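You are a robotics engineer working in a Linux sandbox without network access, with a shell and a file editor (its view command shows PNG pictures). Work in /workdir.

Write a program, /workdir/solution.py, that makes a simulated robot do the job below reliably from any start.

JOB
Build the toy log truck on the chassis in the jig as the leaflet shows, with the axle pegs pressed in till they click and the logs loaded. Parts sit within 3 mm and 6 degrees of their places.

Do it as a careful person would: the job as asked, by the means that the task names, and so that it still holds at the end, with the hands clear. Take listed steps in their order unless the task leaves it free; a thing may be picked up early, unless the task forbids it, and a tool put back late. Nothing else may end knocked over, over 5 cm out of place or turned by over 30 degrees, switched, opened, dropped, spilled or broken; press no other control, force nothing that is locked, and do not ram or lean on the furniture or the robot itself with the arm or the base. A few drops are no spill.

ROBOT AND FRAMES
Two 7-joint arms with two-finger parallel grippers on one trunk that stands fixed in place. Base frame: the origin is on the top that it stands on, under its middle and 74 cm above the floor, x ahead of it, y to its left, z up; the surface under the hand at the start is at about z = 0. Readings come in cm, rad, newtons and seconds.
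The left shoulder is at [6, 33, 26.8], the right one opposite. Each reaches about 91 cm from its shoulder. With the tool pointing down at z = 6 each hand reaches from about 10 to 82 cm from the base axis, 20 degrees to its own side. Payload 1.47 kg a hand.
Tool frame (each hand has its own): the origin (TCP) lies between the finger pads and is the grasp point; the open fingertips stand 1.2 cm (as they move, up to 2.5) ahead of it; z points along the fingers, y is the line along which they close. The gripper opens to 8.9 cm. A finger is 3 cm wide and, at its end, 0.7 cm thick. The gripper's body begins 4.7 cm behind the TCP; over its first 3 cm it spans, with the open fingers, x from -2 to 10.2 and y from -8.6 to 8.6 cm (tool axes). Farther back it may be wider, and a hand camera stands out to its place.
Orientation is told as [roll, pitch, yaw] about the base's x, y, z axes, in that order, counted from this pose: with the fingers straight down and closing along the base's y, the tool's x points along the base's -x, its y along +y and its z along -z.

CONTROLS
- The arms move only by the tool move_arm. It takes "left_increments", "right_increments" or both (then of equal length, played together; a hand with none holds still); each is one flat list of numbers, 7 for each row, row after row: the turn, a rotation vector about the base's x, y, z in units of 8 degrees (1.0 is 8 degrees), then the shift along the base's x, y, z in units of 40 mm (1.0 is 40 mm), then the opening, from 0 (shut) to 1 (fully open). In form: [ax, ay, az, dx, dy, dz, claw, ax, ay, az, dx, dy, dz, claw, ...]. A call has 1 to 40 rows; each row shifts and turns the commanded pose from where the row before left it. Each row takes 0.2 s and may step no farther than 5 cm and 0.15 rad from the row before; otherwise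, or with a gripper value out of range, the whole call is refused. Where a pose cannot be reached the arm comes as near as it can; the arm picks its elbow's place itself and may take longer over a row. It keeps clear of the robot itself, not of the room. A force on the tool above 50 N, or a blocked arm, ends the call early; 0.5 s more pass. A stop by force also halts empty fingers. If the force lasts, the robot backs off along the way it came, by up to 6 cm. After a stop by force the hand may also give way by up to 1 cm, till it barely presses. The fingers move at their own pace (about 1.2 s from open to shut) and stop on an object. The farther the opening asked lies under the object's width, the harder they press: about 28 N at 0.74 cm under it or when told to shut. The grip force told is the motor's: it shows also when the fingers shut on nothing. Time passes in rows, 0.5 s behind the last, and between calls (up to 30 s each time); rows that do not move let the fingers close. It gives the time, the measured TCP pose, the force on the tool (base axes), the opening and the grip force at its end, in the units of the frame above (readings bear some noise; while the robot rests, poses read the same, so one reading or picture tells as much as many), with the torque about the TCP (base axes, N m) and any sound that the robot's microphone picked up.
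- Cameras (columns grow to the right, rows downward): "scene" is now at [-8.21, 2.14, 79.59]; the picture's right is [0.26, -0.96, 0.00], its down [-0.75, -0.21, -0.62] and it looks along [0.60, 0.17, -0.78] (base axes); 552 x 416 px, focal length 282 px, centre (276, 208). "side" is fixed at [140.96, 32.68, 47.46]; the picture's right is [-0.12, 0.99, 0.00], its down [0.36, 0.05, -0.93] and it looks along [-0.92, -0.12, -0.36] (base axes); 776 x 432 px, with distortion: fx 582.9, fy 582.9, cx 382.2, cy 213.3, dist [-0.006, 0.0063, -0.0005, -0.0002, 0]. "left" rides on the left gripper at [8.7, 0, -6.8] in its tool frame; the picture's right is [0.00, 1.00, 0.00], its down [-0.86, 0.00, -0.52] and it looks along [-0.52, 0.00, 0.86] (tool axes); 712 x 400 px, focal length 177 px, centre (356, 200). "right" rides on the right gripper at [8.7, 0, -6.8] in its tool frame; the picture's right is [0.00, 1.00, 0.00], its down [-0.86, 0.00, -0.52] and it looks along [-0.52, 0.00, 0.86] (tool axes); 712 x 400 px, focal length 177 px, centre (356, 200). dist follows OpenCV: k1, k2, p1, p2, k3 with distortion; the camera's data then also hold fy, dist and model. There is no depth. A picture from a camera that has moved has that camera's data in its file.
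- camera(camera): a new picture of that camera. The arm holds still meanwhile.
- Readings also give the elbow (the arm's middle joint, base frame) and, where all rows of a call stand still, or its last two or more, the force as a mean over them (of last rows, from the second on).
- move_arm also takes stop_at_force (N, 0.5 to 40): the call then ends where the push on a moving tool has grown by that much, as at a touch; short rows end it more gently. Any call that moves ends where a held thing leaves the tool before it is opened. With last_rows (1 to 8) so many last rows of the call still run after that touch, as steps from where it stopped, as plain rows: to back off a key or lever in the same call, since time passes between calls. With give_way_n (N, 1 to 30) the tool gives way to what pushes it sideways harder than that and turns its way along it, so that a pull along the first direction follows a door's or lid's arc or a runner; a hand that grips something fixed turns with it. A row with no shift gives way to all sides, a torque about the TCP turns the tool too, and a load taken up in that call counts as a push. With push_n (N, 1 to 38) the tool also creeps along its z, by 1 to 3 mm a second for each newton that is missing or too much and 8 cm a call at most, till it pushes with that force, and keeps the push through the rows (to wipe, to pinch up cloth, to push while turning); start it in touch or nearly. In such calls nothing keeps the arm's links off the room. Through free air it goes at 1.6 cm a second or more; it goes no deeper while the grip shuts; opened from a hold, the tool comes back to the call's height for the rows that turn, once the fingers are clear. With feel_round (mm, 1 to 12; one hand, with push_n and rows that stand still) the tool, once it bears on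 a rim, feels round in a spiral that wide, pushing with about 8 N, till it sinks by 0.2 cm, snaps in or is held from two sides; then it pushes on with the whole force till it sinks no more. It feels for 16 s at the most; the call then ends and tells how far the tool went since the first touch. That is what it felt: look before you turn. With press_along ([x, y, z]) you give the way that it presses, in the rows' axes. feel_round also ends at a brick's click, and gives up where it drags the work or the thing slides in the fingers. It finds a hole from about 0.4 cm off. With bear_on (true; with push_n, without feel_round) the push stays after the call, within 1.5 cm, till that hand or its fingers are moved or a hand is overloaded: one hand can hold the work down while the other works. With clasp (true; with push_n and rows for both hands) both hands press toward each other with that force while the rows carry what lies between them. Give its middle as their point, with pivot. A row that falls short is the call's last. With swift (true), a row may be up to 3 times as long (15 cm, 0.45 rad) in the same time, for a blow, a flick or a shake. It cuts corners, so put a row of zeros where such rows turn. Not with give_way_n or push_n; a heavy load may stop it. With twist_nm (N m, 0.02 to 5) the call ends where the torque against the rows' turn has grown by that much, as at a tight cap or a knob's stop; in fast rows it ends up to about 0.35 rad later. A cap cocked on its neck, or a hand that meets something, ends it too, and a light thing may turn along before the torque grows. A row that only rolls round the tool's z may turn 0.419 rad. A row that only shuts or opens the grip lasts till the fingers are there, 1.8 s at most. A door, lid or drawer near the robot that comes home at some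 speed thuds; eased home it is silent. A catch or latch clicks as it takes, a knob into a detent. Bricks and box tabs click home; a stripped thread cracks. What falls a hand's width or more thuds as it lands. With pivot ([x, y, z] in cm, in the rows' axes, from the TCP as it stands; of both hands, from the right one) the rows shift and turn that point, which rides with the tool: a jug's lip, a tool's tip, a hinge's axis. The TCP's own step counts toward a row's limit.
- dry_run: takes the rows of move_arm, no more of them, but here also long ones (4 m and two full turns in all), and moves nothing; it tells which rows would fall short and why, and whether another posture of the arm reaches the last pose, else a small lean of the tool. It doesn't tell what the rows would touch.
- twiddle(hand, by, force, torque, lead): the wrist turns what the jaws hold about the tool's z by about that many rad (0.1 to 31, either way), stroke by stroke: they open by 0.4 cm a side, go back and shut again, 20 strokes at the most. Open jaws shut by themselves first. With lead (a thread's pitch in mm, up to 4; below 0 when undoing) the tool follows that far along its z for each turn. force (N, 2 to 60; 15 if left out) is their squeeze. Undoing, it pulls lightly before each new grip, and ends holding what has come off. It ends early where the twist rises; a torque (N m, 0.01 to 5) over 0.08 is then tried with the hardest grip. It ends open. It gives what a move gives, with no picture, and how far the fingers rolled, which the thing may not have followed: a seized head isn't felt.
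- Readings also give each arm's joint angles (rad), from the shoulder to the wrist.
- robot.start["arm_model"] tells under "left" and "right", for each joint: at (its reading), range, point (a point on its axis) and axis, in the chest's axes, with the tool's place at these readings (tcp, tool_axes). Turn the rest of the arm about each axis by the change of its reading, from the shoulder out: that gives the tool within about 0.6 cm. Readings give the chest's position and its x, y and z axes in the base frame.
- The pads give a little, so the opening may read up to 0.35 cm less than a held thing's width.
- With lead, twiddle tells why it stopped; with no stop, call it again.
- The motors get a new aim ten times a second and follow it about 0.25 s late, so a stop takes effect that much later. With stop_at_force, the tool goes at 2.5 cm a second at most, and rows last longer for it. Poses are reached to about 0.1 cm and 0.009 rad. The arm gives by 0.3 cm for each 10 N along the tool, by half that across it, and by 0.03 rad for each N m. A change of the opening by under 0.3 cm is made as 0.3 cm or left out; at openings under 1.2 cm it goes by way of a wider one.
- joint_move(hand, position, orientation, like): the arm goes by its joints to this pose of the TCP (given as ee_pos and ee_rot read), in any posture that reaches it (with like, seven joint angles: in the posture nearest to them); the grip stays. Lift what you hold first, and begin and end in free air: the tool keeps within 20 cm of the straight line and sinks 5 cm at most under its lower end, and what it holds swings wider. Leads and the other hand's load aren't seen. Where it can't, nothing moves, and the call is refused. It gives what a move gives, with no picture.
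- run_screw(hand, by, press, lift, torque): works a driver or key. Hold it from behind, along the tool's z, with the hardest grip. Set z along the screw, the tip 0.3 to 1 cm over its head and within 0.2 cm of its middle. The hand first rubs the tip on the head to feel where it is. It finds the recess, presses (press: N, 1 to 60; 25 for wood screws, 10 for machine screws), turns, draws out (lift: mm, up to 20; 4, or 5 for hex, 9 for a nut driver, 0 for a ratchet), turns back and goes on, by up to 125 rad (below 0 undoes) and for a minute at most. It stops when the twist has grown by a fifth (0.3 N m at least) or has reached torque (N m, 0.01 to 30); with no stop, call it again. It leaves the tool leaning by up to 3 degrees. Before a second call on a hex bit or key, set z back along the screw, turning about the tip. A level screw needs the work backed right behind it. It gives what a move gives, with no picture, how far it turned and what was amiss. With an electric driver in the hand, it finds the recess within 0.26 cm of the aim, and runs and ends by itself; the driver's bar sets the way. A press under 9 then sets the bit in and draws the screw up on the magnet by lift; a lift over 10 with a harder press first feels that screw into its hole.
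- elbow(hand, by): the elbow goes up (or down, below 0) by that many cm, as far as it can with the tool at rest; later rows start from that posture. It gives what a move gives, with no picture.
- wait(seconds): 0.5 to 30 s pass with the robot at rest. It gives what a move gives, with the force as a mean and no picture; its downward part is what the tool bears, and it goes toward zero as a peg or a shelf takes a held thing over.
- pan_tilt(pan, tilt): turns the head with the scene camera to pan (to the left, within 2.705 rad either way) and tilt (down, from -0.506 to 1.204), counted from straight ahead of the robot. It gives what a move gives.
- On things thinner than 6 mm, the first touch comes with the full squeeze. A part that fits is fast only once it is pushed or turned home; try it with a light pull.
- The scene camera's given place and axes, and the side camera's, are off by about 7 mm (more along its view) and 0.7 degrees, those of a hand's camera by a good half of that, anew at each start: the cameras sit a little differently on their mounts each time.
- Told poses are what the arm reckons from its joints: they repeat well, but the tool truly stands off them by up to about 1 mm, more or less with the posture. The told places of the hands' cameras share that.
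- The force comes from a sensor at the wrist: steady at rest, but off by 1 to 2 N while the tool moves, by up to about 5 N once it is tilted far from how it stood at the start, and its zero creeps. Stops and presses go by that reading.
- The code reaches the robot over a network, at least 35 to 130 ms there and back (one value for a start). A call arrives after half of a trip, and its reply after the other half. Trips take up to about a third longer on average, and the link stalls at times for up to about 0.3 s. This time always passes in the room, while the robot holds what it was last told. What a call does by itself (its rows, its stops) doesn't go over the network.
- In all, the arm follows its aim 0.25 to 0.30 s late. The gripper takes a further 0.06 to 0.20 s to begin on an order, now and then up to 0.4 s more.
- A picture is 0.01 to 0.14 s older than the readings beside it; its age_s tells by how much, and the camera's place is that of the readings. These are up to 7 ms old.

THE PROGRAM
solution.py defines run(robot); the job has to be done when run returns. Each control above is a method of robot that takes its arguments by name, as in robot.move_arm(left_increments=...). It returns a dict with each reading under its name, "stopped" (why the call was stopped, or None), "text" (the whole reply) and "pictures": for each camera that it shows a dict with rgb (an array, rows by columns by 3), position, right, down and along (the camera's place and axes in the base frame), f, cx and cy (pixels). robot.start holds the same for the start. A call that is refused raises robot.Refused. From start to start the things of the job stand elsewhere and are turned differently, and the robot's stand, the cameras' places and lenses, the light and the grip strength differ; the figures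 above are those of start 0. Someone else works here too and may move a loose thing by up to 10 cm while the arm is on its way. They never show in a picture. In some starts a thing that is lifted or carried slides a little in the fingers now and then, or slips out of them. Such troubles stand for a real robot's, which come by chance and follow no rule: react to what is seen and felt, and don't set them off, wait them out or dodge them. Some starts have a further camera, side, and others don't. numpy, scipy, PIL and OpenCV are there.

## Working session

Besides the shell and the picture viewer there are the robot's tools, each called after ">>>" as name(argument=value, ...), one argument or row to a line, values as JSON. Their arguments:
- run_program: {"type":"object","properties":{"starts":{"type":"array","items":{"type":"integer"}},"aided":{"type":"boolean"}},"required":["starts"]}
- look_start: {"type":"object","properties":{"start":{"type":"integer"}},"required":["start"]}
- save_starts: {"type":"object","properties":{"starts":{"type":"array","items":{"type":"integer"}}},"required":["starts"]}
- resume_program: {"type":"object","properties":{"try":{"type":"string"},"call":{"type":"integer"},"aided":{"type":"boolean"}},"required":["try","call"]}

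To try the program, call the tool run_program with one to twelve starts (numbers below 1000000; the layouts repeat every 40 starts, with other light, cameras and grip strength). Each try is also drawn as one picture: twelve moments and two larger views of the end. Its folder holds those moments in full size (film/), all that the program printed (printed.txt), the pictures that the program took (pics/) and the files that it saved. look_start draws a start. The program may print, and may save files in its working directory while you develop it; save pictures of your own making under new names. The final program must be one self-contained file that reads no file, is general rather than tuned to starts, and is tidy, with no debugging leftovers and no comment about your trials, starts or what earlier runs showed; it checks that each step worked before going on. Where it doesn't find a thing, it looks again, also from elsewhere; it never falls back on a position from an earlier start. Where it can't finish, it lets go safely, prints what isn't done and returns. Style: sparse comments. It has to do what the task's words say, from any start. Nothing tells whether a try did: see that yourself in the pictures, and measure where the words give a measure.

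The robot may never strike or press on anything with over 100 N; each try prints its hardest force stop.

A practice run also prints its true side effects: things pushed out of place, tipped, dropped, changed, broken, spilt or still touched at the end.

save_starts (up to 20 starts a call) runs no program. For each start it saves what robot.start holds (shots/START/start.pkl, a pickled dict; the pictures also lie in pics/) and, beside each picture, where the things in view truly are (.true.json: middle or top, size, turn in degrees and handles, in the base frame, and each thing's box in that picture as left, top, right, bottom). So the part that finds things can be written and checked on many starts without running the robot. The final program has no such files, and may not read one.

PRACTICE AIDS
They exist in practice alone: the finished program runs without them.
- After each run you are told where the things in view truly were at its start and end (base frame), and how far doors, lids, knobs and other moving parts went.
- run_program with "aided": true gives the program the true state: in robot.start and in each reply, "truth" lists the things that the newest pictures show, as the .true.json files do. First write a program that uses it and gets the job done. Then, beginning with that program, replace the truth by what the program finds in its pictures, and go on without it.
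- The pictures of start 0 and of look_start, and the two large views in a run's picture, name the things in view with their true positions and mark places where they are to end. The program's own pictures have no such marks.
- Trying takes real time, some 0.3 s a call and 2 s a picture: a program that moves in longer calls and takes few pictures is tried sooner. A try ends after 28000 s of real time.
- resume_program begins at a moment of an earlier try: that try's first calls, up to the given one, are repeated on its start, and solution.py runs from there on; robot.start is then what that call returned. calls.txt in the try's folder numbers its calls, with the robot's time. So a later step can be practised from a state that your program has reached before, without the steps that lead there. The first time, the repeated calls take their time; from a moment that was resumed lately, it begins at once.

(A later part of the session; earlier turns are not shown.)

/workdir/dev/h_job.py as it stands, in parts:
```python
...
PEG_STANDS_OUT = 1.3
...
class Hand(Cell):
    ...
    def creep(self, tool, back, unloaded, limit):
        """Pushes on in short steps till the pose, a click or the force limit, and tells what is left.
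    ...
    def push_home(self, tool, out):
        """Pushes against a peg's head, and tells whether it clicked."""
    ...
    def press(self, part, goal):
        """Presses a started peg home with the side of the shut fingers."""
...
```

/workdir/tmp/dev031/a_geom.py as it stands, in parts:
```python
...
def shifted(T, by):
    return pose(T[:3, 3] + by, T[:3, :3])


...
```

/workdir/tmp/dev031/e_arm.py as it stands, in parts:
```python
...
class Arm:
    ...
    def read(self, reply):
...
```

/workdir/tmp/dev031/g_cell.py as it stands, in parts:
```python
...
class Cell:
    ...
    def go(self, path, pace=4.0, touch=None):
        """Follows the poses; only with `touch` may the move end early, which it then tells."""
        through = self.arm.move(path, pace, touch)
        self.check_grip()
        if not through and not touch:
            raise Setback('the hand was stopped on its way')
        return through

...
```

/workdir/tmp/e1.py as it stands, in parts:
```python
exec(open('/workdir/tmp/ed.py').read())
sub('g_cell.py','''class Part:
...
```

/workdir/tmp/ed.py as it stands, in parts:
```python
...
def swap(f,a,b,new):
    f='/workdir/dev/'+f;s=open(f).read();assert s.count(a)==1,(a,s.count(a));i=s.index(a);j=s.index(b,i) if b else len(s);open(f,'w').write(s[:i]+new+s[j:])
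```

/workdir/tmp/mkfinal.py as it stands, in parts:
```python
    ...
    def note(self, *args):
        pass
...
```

```bash
cd /workdir && sed -n 255,276p dev/h_job.py && ls runs | tail -20 && cat runs/043*/notes.txt | tail -30; cat runs/043*/printed.txt | head -40
```

```text
        self.go([shifted(arm.target, s * way_out(arm.target)) for s in (1, 5)])

    def push_home(self, tool, out):
        """Pushes against a peg's head, and tells whether it clicked."""
        arm, unloaded = self.arm, self.arm.force
        started = shifted(tool, (PEG_STANDS_OUT + 0.1) * out)
        self.go([started], 0.3, touch=5)
        for _ in range(6 if self.creep(started, out, unloaded, 8) < 0.3 else 0):
            left = self.creep(shifted(tool, -0.6 * out), out, unloaded, 15)
            if arm.clicked or left < 0.5 or (arm.force - unloaded) @ out > 20:
                break
            self.go([shifted(arm.target, -0.15 * out)])
        clicked = arm.clicked
        if clicked:
            self.go([shifted(arm.target, -0.15 * out)])
        return clicked

    def press(self, part, goal):
        """Presses a started peg home with the side of the shut fingers."""
        arm, out = self.arm, goal[:3, 2]
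        tool = pose(goal[:3, 3] + 2.6 * out + (finger_reach(0) - 1.3) * Z, hand_axes(-90))
        behind = shifted(tool, 3.4 * out)
037_start10008
037_start10012
037_start10025
037_start10029
038_start10003
038_start10005
038_start10014
038_start10020
038_start10029
038_start10036
039_start10020
040_start10003
040_start10005
040_start10014
040_start10020
040_start10029
040_start10036
041_start10020
042_start10014
043_start245
[0 0s] creep peg [0.   0.77 0.  ] [0. 0. 0.] 7.85 F [-0.6  7.8  0.6] w 1.45
[0 0s] worked peg [0.   0.77 0.  ] [0. 0. 0.] 0.77 F [-0.6  7.8  0.6] w 1.45
[1 264s] creep peg [ 0.02  0.75 -0.02] [-0.  -0.  -0.1] 5.09 F [-0.8  5.1 -1.2] w 1.45
[2 265s] creep peg [ 0.03  0.59 -0.04] [ 0.1 -0.  -0.2] 5.44 F [-1.3  5.4 -1.1] w 1.45
[3 266s] creep peg [0.   0.44 0.02] [-0.  -0.1 -0.1] 4.88 F [-0.8  4.9 -1. ] w 1.45
[4 267s] creep peg [0.01 0.3  0.02] [0. 0. 0.] 5.73 F [-0.6  5.7 -0.3] w 1.45
[5 268s] creep peg [-0.01  0.19 -0.04] [0. 0. 0.] 7.21 F [-0.4  7.2 -0.5] w 1.45
[5 268s] worked peg [-0.01  0.19  0.11] [0. 0. 0.] 0.19 F [-0.4  7.2 -0.5] w 1.45
[11 278s] creep - [0.1  0.04 0.03] [-0.1 -0.5 -0.3] 3.89 F [0.1 3.9 0.4] w 0.0
[11 278s] creep - [0.1  2.04 0.03] [-0.1 -0.5 -0.3] 3.89 F [0.1 3.9 0.4] w 0.0
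[12 278s] creep - [ 0.01  2.06 -0.03] [ 0.1 -0.3 -0.2] 8.77 F [0.6 8.8 1.8] w 0.0
[13 279s] creep - [ 0.02  2.   -0.03] [ 0.3 -0.2 -0. ] 13.58 F [ 0.7 13.6  3.4] w 0.0
[14 280s] creep - [ 0.04  1.95 -0.03] [ 0.3 -0.2 -0. ] 14.21 F [ 0.9 14.2  3.5] w 0.0
[15 281s] creep - [0.01 1.83 0.02] [ 0.3 -0.1  0.2] 16.05 F [ 1.3 16.1  3.7] w 0.0
[16 282s] creep - [ 0.02  1.79 -0.01] [0.4 0.  0.2] 18.24 F [ 0.7 18.2  4.6] w 0.0
[17 282s] creep - [0.01 1.75 0.  ] [0.4 0.  0.3] 20.29 F [ 1.1 20.3  5.5] w 0.0
[17 282s] pressed peg [0.01 1.15 0.  ] [0.4 0.  0.3] 0.00 F [ 1.1 20.3  5.5] w 0.0
let go [-6.14  7.81 10.59] F[ 0.1  0.4 -0.1] | wheel [4.58 3.96] t90 | e peg [5.71 3.86] t92
the peg did not click
```

```bash
cd /workdir && grep -B16 "pressed" runs/038_start10003/notes.txt | grep -E "creep -|pressed" | head -70; echo; grep -B22 "pressed" runs/040_start10036/notes.txt | grep -E "creep -|pressed" | head -90
```

```text
[119 194s] creep - [ 0.04 -0.21  0.07] [-0.2 -0.2 -0.3] -0.00 F [0.5 0.5 0.3] w 0.0
[120 195s] creep - [ 0.07  0.03 -0.04] [-0.2 -0.2 -0.2] 0.07 F [0.6 0.4 0.2] w 0.0
[120 195s] creep - [ 0.07 -1.97 -0.04] [-0.2 -0.2 -0.2] 0.07 F [0.6 0.4 0.2] w 0.0
[121 195s] creep - [-0.04 -1.93  0.05] [-0.5 -0.2 -0.3] 3.11 F [ 0.4 -2.6  0.2] w 0.0
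[122 196s] creep - [-0.05 -1.9   0.1 ] [-0.7 -0.3 -0.4] 6.01 F [ 0.4 -5.5  0.3] w 0.0
[123 197s] creep - [-0.07 -1.8   0.16] [-1.  -0.3 -0.5] 9.55 F [ 0.7 -9.1 -0.4] w 0.0
[124 198s] creep - [-0.04 -1.72  0.1 ] [-0.9 -0.2 -0.4] 11.74 F [  0.4 -11.2  -0.6] w 0.0
[125 199s] creep - [-0.06 -1.68  0.08] [-1.  -0.2 -0.4] 13.72 F [  0.7 -13.2   0. ] w 0.0
[126 200s] creep - [ 0.06 -1.25 -0.03] [-0.6 -0.1 -0.2] 7.92 F [-0.3 -7.4  1.6] w 0.0
[127 201s] creep - [ 0.04 -0.97 -0.05] [-0.6 -0.1 -0.2] 8.13 F [-0.3 -7.6  1.5] w 0.0
[128 202s] creep - [ 0.03 -0.72 -0.05] [-0.6 -0.1 -0.2] 8.27 F [-0.6 -7.8  1.7] w 0.0
[129 202s] creep - [-0.01 -0.44 -0.02] [-0.6 -0.1 -0.2] 8.20 F [ 0.2 -7.7  0.9] w 0.0
[130 203s] pressed peg [-0.01  0.22 -0.02] [-0.6 -0.1 -0.2] 1.00 F [ 0.1 -8.3  1.1] w 0.0
[323 496s] creep - [ 0.03 -0.3  -0.05] [-0.   0.1 -0.3] 0.00 F [-0.7  0.   0.6] w 0.0
[324 496s] creep - [ 0.04 -0.1   0.03] [-0.   0.1 -0.3] 0.07 F [-0.4 -0.1  0.6] w 0.0
[325 497s] creep - [-0.09 -0.04  0.02] [-0.2 -0.  -0.4] 3.89 F [ 0.1 -3.9  0.5] w 0.0
[325 497s] creep - [-0.09 -2.04  0.02] [-0.2 -0.  -0.4] 3.89 F [ 0.1 -3.9  0.5] w 0.0
[326 498s] creep - [-0.11 -1.99  0.09] [-0.4 -0.  -0.6] 7.07 F [-0.1 -7.1  0.7] w 0.0
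[327 499s] creep - [-0.11 -1.95  0.11] [-0.6 -0.  -0.7] 9.62 F [-0.  -9.6  0.5] w 0.0
[328 500s] creep - [-0.02 -1.85  0.11] [-0.8 -0.1 -0.7] 11.39 F [  0.2 -11.4   0.5] w 0.0
[329 501s] creep - [-0.01 -1.82  0.09] [-0.9 -0.1 -0.8] 12.66 F [  0.1 -12.7   0.6] w 0.0
[330 502s] creep - [ 0.1  -1.31 -0.05] [-0.5 -0.  -0.6] 7.42 F [-0.9 -7.4  1.2] w 0.0
[331 503s] creep - [ 0.02 -1.06 -0.05] [-0.5 -0.1 -0.6] 7.28 F [-0.1 -7.3  1.4] w 0.0
[332 504s] creep - [ 0.05 -0.85  0.01] [-0.5 -0.1 -0.6] 7.64 F [-0.1 -7.6  1.1] w 0.0
[333 504s] creep - [ 0.02 -0.54 -0.02] [-0.5 -0.1 -0.6] 7.50 F [ 1.  -7.5  1.4] w 0.0
[334 505s] pressed peg [0.03 0.11 0.02] [-0.6 -0.2 -0.6] 1.00 F [ 1.2 -9.7  0.6] w 0.0

[157 221s] creep - [-0.02 -0.16  0.07] [-0.1 -0.1  0. ] 2.83 F [ 0.1 -3.3  0.2] w 0.0
[158 222s] creep - [-0.02 -0.01  0.13] [-0.4 -0.2  0. ] 6.93 F [ 0.1 -7.4  0.1] w 0.0
[158 222s] creep - [-0.02 -2.01  0.13] [-0.4 -0.2  0. ] 6.93 F [ 0.1 -7.4  0.1] w 0.0
[159 222s] creep - [ 0.01 -1.91  0.08] [-0.5 -0.1  0. ] 8.98 F [ 0.  -9.5  0.3] w 0.0
[160 223s] creep - [-0.01 -1.84  0.1 ] [-0.7 -0.1  0. ] 10.82 F [  0.4 -11.3   0.2] w 0.0
[161 224s] creep - [-0.01 -1.77  0.14] [-1.  -0.2  0. ] 13.72 F [  0.5 -14.2   0.2] w 0.0
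[162 225s] creep - [ 0.01 -1.4  -0.05] [-0.5 -0.1 -0.1] 8.48 F [ 0.1 -9.   0.3] w 0.0
[163 226s] creep - [-0.03 -1.17 -0.06] [-0.5 -0.1 -0.1] 8.13 F [ 0.1 -8.6  0.2] w 0.0
[164 227s] creep - [-0.01 -0.84 -0.01] [-0.4 -0.  -0. ] 8.13 F [ 0.1 -8.6  0. ] w 0.0
[165 227s] creep - [-0.   -0.56 -0.01] [-0.5 -0.1 -0.1] 8.13 F [ 0.3 -8.6  0.5] w 0.0
[166 228s] pressed peg [0.01 0.16 0.  ] [-0.5 -0.1 -0.1] 1.00 F [ 0.4 -8.6  0.4] w 0.0
[192 262s] creep - [-0.01 -0.05  0.03] [0.1 0.2 0. ] 0.42 F [ 0.1 -0.6  0.2] w 0.0
[193 263s] creep - [0.02 0.02 0.08] [-0.1  0.2  0. ] 3.75 F [ 1.  -4.   0.1] w 0.0
[193 263s] creep - [ 0.02 -1.98  0.08] [-0.1  0.2  0. ] 3.75 F [ 1.  -4.   0.1] w 0.0
[194 263s] creep - [-0.07 -1.92  0.15] [-0.4 -0.1 -0.1] 8.42 F [ 0.9 -8.6  0. ] w 0.0
[195 264s] creep - [-0.01 -1.84  0.15] [-0.5 -0.2 -0.1] 10.61 F [  0.5 -10.8   0.2] w 0.0
[196 265s] creep - [-0.03 -1.79  0.13] [-0.7 -0.3 -0.1] 12.30 F [  0.6 -12.5   0. ] w 0.0
[197 266s] creep - [-0.02 -1.74  0.12] [-0.9 -0.2 -0.1] 13.58 F [  0.9 -13.8   0.1] w 0.0
[198 267s] creep - [ 0.02 -1.33 -0.01] [-0.4 -0.2 -0.1] 8.06 F [ 0.2 -8.3  1.4] w 0.0
[199 268s] creep - [ 0.03 -1.05 -0.01] [-0.4 -0.2 -0.1] 8.48 F [-0.1 -8.7  1.6] w 0.0
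[200 268s] creep - [-0.01 -0.77 -0.01] [-0.4 -0.2 -0.1] 8.48 F [ 0.6 -8.7  1.7] w 0.0
[201 269s] creep - [ 0.03 -0.56 -0.01] [-0.4 -0.2 -0.1] 8.41 F [ 0.4 -8.6  2.2] w 0.0
[202 270s] pressed peg [0.01 0.12 0.02] [-0.4 -0.2 -0.1] 1.00 F [ 0.7 -9.   2.1] w 0.0
[237 311s] creep - [-0.01  0.12  0.03] [ 0.2  0.1 -0.1] 3.61 F [-0.1  3.   1.3] w 0.0
[238 312s] creep - [ 0.02  0.09 -0.05] [ 0.4  0.1 -0.1] 5.59 F [0.  4.9 1.6] w 0.0
[239 313s] creep - [ 0.02  0.08 -0.07] [ 0.6  0.1 -0.1] 8.41 F [-0.1  7.8  2.7] w 0.0
[239 313s] creep - [ 0.02  2.08 -0.07] [ 0.6  0.1 -0.1] 8.41 F [-0.1  7.8  2.7] w 0.0
[240 313s] creep - [-0.01  2.05 -0.07] [0.8 0.1 0. ] 11.74 F [ 0.4 11.1  3.3] w 0.0
[241 314s] creep - [-0.01  1.91  0.03] [0.8 0.1 0. ] 11.24 F [-0.1 10.6  2. ] w 0.0
[242 315s] creep - [-0.01  1.86 -0.02] [ 0.9  0.1 -0.1] 13.65 F [-0.3 13.   3.9] w 0.0
[243 316s] creep - [ 0.01  1.84 -0.06] [ 1.   0.1 -0.1] 16.76 F [-0.4 16.1  5.5] w 0.0
[244 317s] creep - [ 0.02  1.81 -0.09] [ 1.1  0.1 -0.1] 19.73 F [-0.5 19.1  6.5] w 0.0
[245 318s] creep - [ 0.02  1.78 -0.09] [ 1.3  0.1 -0.1] 22.06 F [-0.6 21.4  7. ] w 0.0
[245 318s] pressed peg [ 0.02  1.18 -0.09] [ 1.3  0.1 -0.1] 0.00 F [-0.6 21.4  7. ] w 0.0
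[284 384s] creep - [-0.12 -0.05  0.05] [ 0.2 -0.  -0.3] 0.42 F [ 0.  -0.4  0.6] w 0.0
[284 384s] creep - [-0.12  1.95  0.05] [ 0.2 -0.  -0.3] 0.42 F [ 0.  -0.4  0.6] w 0.0
[285 384s] creep - [ 0.01  1.77 -0.03] [ 0.3  0.1 -0.3] 2.33 F [-0.6  1.5  1.1] w 0.0
[286 385s] creep - [ 0.01  1.75 -0.11] [ 0.5  0.1 -0.3] 6.29 F [-0.6  5.4  2.3] w 0.0
[287 386s] creep - [-0.01  1.74 -0.14] [ 0.8  0.1 -0.3] 10.60 F [-1.2  9.8  2.2] w 0.0
[288 387s] creep - [ 0.01  1.72 -0.11] [ 1.   0.1 -0.3] 12.72 F [-1.2 11.9  2.2] w 0.0
[289 388s] creep - [-0.05  1.67 -0.07] [ 1.1 -0.  -0.3] 10.54 F [0.2 9.7 0.3] w 0.0
[290 388s] creep - [-0.01  1.22  0.08] [ 0.8  0.1 -0.3] 8.13 F [-0.7  7.3 -0.6] w 0.0
[291 389s] creep - [0.   0.99 0.05] [ 0.8  0.1 -0.3] 8.41 F [-0.8  7.6  0.4] w 0.0
[292 390s] creep - [0.01 0.7  0.01] [ 0.8  0.1 -0.3] 8.34 F [-0.9  7.5  0.9] w 0.0
[293 391s] creep - [0.03 0.41 0.02] [ 0.7  0.1 -0.3] 8.55 F [-0.7  7.7  0.9] w 0.0
[294 392s] pressed peg [ 0.01 -0.21  0.01] [ 0.8  0.1 -0.3] 1.00 F [-0.7 10.2  2.2] w 0.0
[462 643s] creep - [ 0.01  0.09 -0.03] [-0.3 -0.4 -0.1] 0.21 F [-0.1 -0.6  0.5] w 0.0
[463 644s] creep - [-0.03 -0.06 -0.04] [-0.3 -0.4 -0. ] 2.33 F [0.3 1.5 1. ] w 0.0
[463 644s] creep - [-0.03  1.94 -0.04] [-0.3 -0.4 -0. ] 2.33 F [0.3 1.5 1. ] w 0.0
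[464 644s] creep - [-0.02  1.92 -0.05] [-0.  -0.2 -0. ] 6.51 F [0.3 5.7 1.2] w 0.0
[465 645s] creep - [ 0.02  1.84 -0.12] [ 0.3 -0.2 -0. ] 10.68 F [-0.2  9.8  2. ] w 0.0
[466 646s] creep - [-0.02  1.8  -0.09] [ 0.4 -0.1  0.1] 11.60 F [ 0.5 10.7  1.7] w 0.0
[467 647s] creep - [ 0.01  1.78 -0.12] [ 0.5 -0.1  0.1] 13.29 F [-0.2 12.4  1.9] w 0.0
[468 648s] creep - [0.02 1.35 0.04] [ 0.3 -0.2 -0. ] 8.27 F [-0.1  7.4 -0.3] w 0.0
[469 649s] creep - [-0.    1.11  0.  ] [ 0.2 -0.2 -0. ] 8.20 F [0.5 7.4 0.1] w 0.0
[470 649s] creep - [-0.01  0.89  0.03] [ 0.3 -0.2 -0. ] 8.70 F [ 0.5  7.9 -0.2] w 0.0
[471 650s] creep - [0.   0.61 0.  ] [ 0.3 -0.2 -0. ] 8.41 F [0.3 7.6 0.3] w 0.0
[472 651s] pressed peg [-0.   -0.12  0.01] [ 0.3 -0.2 -0. ] 1.00 F [ 0.4  7.5 -0.2] w 0.0
```

```bash
cd /workdir && cat dev/b_model.py | sed -n 1,100p
```

```text
# ---------------------------------------------------------------- shapes of the kit

PAINT = {'table': (165, 168, 178), 'floor': (118, 102, 78), 'board': (78, 102, 130), 'jig': (112, 140, 168),
         'chassis': (205, 138, 100), 'hole': (28, 18, 14), 'wheel': (92, 66, 54),
         'peg': (222, 210, 188), 'stake': (182, 76, 56), 'log': (186, 160, 128),
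         'cab': (208, 190, 160), 'paper': (245, 245, 242), 'finger': (30, 30, 32), 'hand': (190, 190, 195)}
PAINTS = list(PAINT)


def box(paint, xs, ys, zs):
    low, high = np.sort([xs, ys, zs], axis=1).T
    return [(False, pose((low + high) / 2), (high - low) / 2, PAINTS.index(paint))]


def turned(paint, outline, at=np.eye(4)):
    """A turned part along z; the outline is a list of (height, radius)."""
    return [(True, at @ pose(Z * (z0 + z1) / 2), np.array([r0, r1, (z1 - z0) / 2]), PAINTS.index(paint))
            for (z0, r0), (z1, r1) in zip(outline, outline[1:]) if z1 > z0]


def spot(paint, radius, place, facing):
    return turned(paint, [(-0.01, radius), (0.01, radius)], along(place, facing))


def along(place, axis):
    axis = unit(axis)
    return pose(place, turn_onto(Z, axis) if axis[2] > -0.999 else about(X, 180))


def placed(shape, T):
    return [(round_, T @ own, size, paint) for round_, own, size, paint in shape]


def cradle(x, y):
    shape = []
    for s in SIDES:
        shape += box('jig', (x + s * 1.4, x + s * 2.15), (y - 0.7, y + 0.7), (BOARD, 1.82))
        shape += box('jig', (x - 1.2, x + 1.2), (y + s * 0.75, y + s * 1.2), (BOARD, 1.87))
    return shape


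def chassis():
    shape = box('chassis', (-10.5, 10.5), (-3.8, 3.8), (3.0, DECK))
    shape += box('chassis', (-10.0, 0.0), (-0.14, 0.14), (DECK, DECK + 0.68))
    for x in (4.2, 8.2):
        shape += turned('peg', [(DECK, 0.33), (6.38, 0.33), (6.55, 0.18)], pose((x, 0, 0)))
    for x, s in itertools.product((-9, -1), SIDES):
        shape += spot('hole', 0.395, (x, 3 * s, DECK), Z)
    return shape


def landmarks():
    shape = chassis() + box('board', (-19.5, 14.47), (-34.97, 34.97), (0, BOARD))
    return shape + box('jig', (-7.0, 1.5), (-32.48, -23.98), (BOARD, 2.7))


def fittings():
    shape = []
    for s in SIDES:
        shape += box('jig', (-3.2, 3.2), (3.82 * s, 4.36 * s), (BOARD, 3.55))
        shape += box('jig', (10.52 * s, 11.4 * s), (-2.0, 2.0), (BOARD, 3.55))
        for x in (6.5, 11.5):
            shape += box('jig', (x - 0.85, x + 0.85), (15.8 * s, 18.6 * s), (BOARD, 3.18))
        for x, y in ((AXLES[0], 4.6), (AXLES[1], 4.6), (-8, 18), (0, 18)):
            shape += cradle(x, y * s)
    return shape


def cab_shape():
    shape = box('cab', (-3.9, 3.9), (-2.5, 2.5), (0, 2.6)) + box('cab', (-3.9, 0.3), (-2.5, 2.5), (2.6, 5.8))
    for s in SIDES:
        shape += spot('hole', 1.09, (-1.8, 2.5 * s, 4.0), Y) + spot('stake', 0.52, (3.9, 1.4 * s, 1.5), X)
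    return shape


# The jig's frame: origin on the bench under the chassis's middle, x toward the cab's end.
BOARD, DECK, AXLE, BENCH_EDGE = 1.4, 5.2, 3.9, 21.4
SIDES, AXLES = (-1, 1), (-6.2, 6.6)
LANDMARKS, FITTINGS = landmarks(), fittings()
JIG = LANDMARKS + FITTINGS

# Round parts have their axis along z; a peg's and a stake's origin is at its shoulder.
SHAPES = {
    'wheel': turned('wheel', [(-0.7, 2.29), (-0.5, 2.49), (0.5, 2.49), (0.7, 2.29)])
    + spot('hole', 0.37, 0.7 * Z, Z) + spot('hole', 0.37, -0.7 * Z, Z),
    'peg': turned('peg', [(-3.4, 0.18), (-3.23, 0.335), (0, 0.335), (0, 0.73), (0.87, 0.73), (1.1, 0.5)]),
    'stake': turned('stake', [(-1.1, 0.18), (-0.93, 0.335), (0, 0.335), (0, 0.59), (4.03, 0.59), (4.3, 0.4)]),
    'log': turned('log', [(-5.7, 0.97), (-5.57, 1.09), (5.57, 1.09), (5.7, 0.97)]),
    'cab': cab_shape()}
BULK = {'wheel': 0.8, 'peg': 0.4, 'stake': 0.45, 'log': 0.8, 'cab': 1.5}
PLAY = {'wheel': 0.3, 'peg': 0.3, 'stake': 0.3, 'log': 0.5, 'cab': 0.3}
HOLDERS = {
    'wheel': [along((x, 18 * s, AXLE), s * Y) for s in SIDES for x in (-8, 0)],
    'peg': [along((x, 19 * s, 3.21), s * Y) for s in SIDES for x in (6.5, 11.5)],
    'stake': [pose((x, y, 2.7)) for y in (-25.5, -31) for x in (0, -5.5)],
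    'log': [along((x, y, 2.5), X) for x, y in ((-6.95, 25.4), (-6.95, 30.9), (7.52, 28.4))]}
STEPS = ([('wheel', along((AXLES[axle], 4.6 * s, AXLE), s * Y)) for axle, s in ((1, -1), (1, 1), (0, 1), (0, -1))]
         + [('peg', along((x, 5.35 * s, AXLE), s * Y)) for s in SIDES for x in AXLES]
         + [('cab', pose((6.2, 0, DECK)))]
```

```bash
cd /workdir && cat > tmp/e50.py <<'EOF'
exec(open('/workdir/tmp/ed.py').read())
swap('h_job', '    def push_home(self, tool, out):', '    def press(self, part, goal):', '''    def push_home(self, tool, out):
        """Pushes against a peg's head, easing off where it binds, and tells whether it clicked."""
        arm, unloaded = self.arm, self.arm.force
        started = shifted(tool, (PEG_STANDS_OUT + 0.1) * out)
        self.go([started], 0.3, touch=5)
        for limit in (15, 17, 19, 20) if self.creep(started, out, unloaded, 8) < 0.3 else ():
            left = self.creep(shifted(tool, -0.6 * out), out, unloaded, limit)
            if arm.clicked:
                self.go([shifted(arm.target, -0.15 * out)])
                return True
            if left < 0.5:
                break
            self.go([shifted(tool, (left - 0.3) * out)])
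        return False

''')
EOF
cat tmp/ed.py
```

```text
def sub(f,a,b,n=1):
    f='/workdir/dev/'+f;s=open(f).read();assert s.count(a)==n,(f,a,s.count(a));open(f,'w').write(s.replace(a,b))
def swap(f,a,b,new):
    f='/workdir/dev/'+f;s=open(f).read();assert s.count(a)==1,(a,s.count(a));i=s.index(a);j=s.index(b,i) if b else len(s);open(f,'w').write(s[:i]+new+s[j:])
```

```bash
cd /workdir && sed -i "s/swap('h_job'/swap('h_job.py'/; s/(left - 0.3) \* out/(left - 0.25) * out/" tmp/e50.py && python3 tmp/e50.py && ./mk.sh z_work && echo "JIGAT,LEFT=[54.1,28.62,-.06],0.77" >> solution.py
```

```text
(no output)
```

>>> resume_program(
  try="031_start245",
  call=204,
  aided=true,
)

```text
start 245: the program ran to its end; ended at 294 s after 33 calls; force stops 0; side effects: none; picture: runs/044_start245/film.png
truly, at the start (base frame, cm): log truck cab middle [84.6, 20.5, 4.1], turned -77.0 degrees; walnut truck wheel middle [66.8, 15.9, 3.9], turned 45.0 degrees; walnut truck wheel middle [41.3, 41.3, 3.9], turned 45.0 degrees; walnut truck wheel middle [61.1, 10.2, 3.9], turned 45.0 degrees; walnut truck wheel middle [35.7, 35.7, 3.9], turned 45.0 degrees; red stake middle [72.1, 10.6, 4.3], turned 135.0 degrees; red stake middle [68.2, 6.7, 4.3], turned 135.0 degrees; red stake middle [76.0, 6.7, 4.3], turned 135.0 degrees; red stake middle [72.1, 2.8, 4.3], turned 135.0 degrees; oak toy log middle [31.2, 41.7, 2.5], turned 135.0 degrees; oak toy log middle [27.3, 45.6, 2.5], turned 135.0 degrees; oak toy log middle [39.3, 54.0, 2.5], turned 135.0 degrees; headed axle peg middle [74.9, 24.1, 3.2], turned -136.0 degrees; headed axle peg middle [49.6, 49.4, 3.2], turned -135.0 degrees; headed axle peg middle [71.3, 20.6, 3.2], turned -136.0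 degrees; headed axle peg middle [46.1, 45.9, 3.2], turned -135.0 degrees
truly, at the end (base frame, cm): log truck cab middle [84.6, 20.5, 4.0], turned -76.0 degrees; walnut truck wheel middle [62.0, 30.1, 3.9], turned -125.0 degrees; walnut truck wheel middle [55.5, 36.5, 3.9], turned -135.0 degrees; walnut truck wheel middle [53.0, 21.0, 3.9], turned 45.0 degrees; walnut truck wheel middle [46.5, 27.4, 3.9], turned 48.0 degrees; red stake middle [72.1, 10.6, 4.3], turned 135.0 degrees; red stake middle [68.2, 6.7, 4.3], turned 135.0 degrees; red stake middle [76.0, 6.7, 4.3], turned 135.0 degrees; red stake middle [72.1, 2.8, 4.3], turned 135.0 degrees; oak toy log middle [31.2, 41.7, 2.5], turned 135.0 degrees; oak toy log middle [27.3, 45.6, 2.5], turned 135.0 degrees; oak toy log middle [39.3, 54.0, 2.5], turned 135.0 degrees; headed axle peg middle [61.7, 30.5, 3.9], turned -135.0 degrees; headed axle peg middle [49.6, 49.4, 3.2], turned -134.0 degrees; headed axle peg middle [52.7, 21.3, 3.9], turned -134.0 degrees; headed axle peg middle [46.8, 27.1, 3.9], turned -137.0 degrees
let go [-5.99  8.07 10.58] F[ 0.4  0.1 -0.2] | wheel [4.58 3.96] t90 | e peg [5.85 3.96] t90
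pressed [-6.19  8.87 10.16] F[ 0.1  0.1 -0.4] | wheel [4.51 3.96] t89 | e peg [4.09 3.96] t90
```

```bash
cd /workdir && cat runs/044*/notes.txt | tail -40
```

```text
[0 0s] creep peg [0.   0.77 0.  ] [0. 0. 0.] 7.85 F [-0.6  7.8  0.6] w 1.45
[0 0s] worked peg [0.   0.77 0.  ] [0. 0. 0.] 0.77 F [-0.6  7.8  0.6] w 1.45
[1 264s] creep peg [ 0.01  0.73 -0.04] [-0.  -0.  -0.1] 5.23 F [-0.7  5.2 -1.2] w 1.45
[2 265s] creep peg [ 0.01  0.61 -0.01] [ 0.1 -0.  -0.2] 5.44 F [-1.8  5.4 -1.3] w 1.45
[3 266s] creep peg [ 0.01  0.52 -0.03] [ 0.1  0.1 -0.1] 7.78 F [-1.   7.8 -0.3] w 1.45
[3 266s] worked peg [0.01 0.52 0.12] [ 0.1  0.1 -0.1] 0.52 F [-1.   7.8 -0.3] w 1.45
[10 277s] creep - [0.1  0.22 0.01] [-0.3 -0.1 -0.5] 0.42 F [-0.1  0.4  0. ] w 0.0
[11 278s] creep - [0.1  0.09 0.03] [-0.2 -0.4 -0.2] 2.90 F [-0.4  2.8  0.3] w 0.0
[12 279s] creep - [-0.04  0.09 -0.04] [-0.  -0.3 -0.2] 6.93 F [-0.4  6.9  0.9] w 0.0
[13 280s] creep - [-0.08  0.07 -0.05] [-0.  -0.2 -0.1] 8.98 F [-0.3  8.9  1.3] w 0.0
[13 280s] creep - [-0.08  2.07 -0.05] [-0.  -0.2 -0.1] 8.98 F [-0.3  8.9  1.3] w 0.0
[14 280s] creep - [-0.02  1.88 -0.05] [ 0.1 -0.1 -0.1] 12.30 F [-0.9 12.2  2.6] w 0.0
[15 281s] creep - [-0.01  1.84 -0.02] [ 0.2 -0.1 -0. ] 13.36 F [-1.1 13.3  2.1] w 0.0
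[16 282s] creep - [-0.04  1.78 -0.01] [ 0.3 -0.1  0.1] 14.78 F [-1.  14.7  1.9] w 0.0
[17 283s] creep - [-0.    1.75 -0.02] [0.4 0.  0.1] 16.69 F [-1.9 16.6  3.1] w 0.0
[18 283s] creep - [0.02 2.05 0.07] [-0.2 -0.2  0.3] 0.14 F [ 0.1  0.1 -0.2] w 0.0
[19 284s] creep - [0.01 1.84 0.06] [-0.1 -0.2  0.3] -0.07 F [-0.  -0.1 -0.4] w 0.0
[20 285s] creep - [-0.03  1.76 -0.08] [ 0.  -0.1  0.4] 3.18 F [-0.6  3.1  0.3] w 0.0
[21 286s] creep - [-0.02  1.75 -0.07] [0.2 0.  0.6] 6.93 F [-0.1  6.9  0.7] w 0.0
[22 286s] creep - [ 0.02  1.59 -0.05] [0.3 0.1 0.6] 7.99 F [-0.4  7.9  0.2] w 0.0
[23 287s] creep - [-0.02  1.32 -0.02] [0.4 0.1 0.6] 8.20 F [-0.1  8.1 -0.2] w 0.0
[24 288s] creep - [-0.02  1.08 -0.04] [0.4 0.1 0.6] 8.27 F [-0.3  8.2 -0.6] w 0.0
[25 289s] creep - [-0.    0.85 -0.02] [0.4 0.1 0.6] 8.34 F [-0.6  8.3 -0.3] w 0.0
[26 290s] TEXT move_arm heard: snap
[26 290s] creep - [-0.    0.55 -0.02] [0.4 0.1 0.6] 8.06 F [-0.8  8.  -0.3] w 0.0
[27 290s] pressed peg [-0.   -0.18 -0.01] [0.4 0.1 0.6] 1.00 F [-0.6  8.4 -0.3] w 0.0
```

```bash
cd /workdir && python3 tmp/mkfinal.py && cp fin/solution.py solution.py && python3 - <<'EOF'
import ast
s=open('/workdir/solution.py').read()
ast.parse(s)
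print(len(s.splitlines()), max(map(len,s.splitlines())), 'note(' in s)
for i,l in enumerate(s.splitlines(),1):
    if len(l)>120: print(i,l)
EOF
python3 -m pyflakes solution.py 2>&1 | head; md5sum solution.py; cp -r dev tmp/dev045; cat tmp/ev.sh
```

```text
1929 120 False
python3.13: No module named pyflakes
4fa12fea1be2e1ff0fee9ebf24baec32  solution.py
#!/bin/sh
# events of a batch: tmp/ev.sh 008
for d in /workdir/runs/$1_start*; do echo "== $(basename $d) inserts: $(grep ' insert ' $d/notes.txt | sed 's/.* insert \(.\)[a-z]* .*\] \([-0-9.]*\) F.*/\1\2/' | awk '{v=substr($0,2)+0; if (v>=0.27) printf "%s ",$0}') $(grep real $d/notes.txt | cut -c1-22)"
grep -E "SLID|SETBACK|STOP|REFUSED|slid|Traceback|Error|TEXT|found|aside" $d/notes.txt | grep -v "heard: snap" | grep -vE "${2:-zzzz}" | sed 's/ jig \[.*//; s/  */ /g; s/(the readings.*//' | cut -c1-130 | awk '{k=$3$4$5$6$7; if (k!=p) print; p=k}' | head -${3:-14}; done
```

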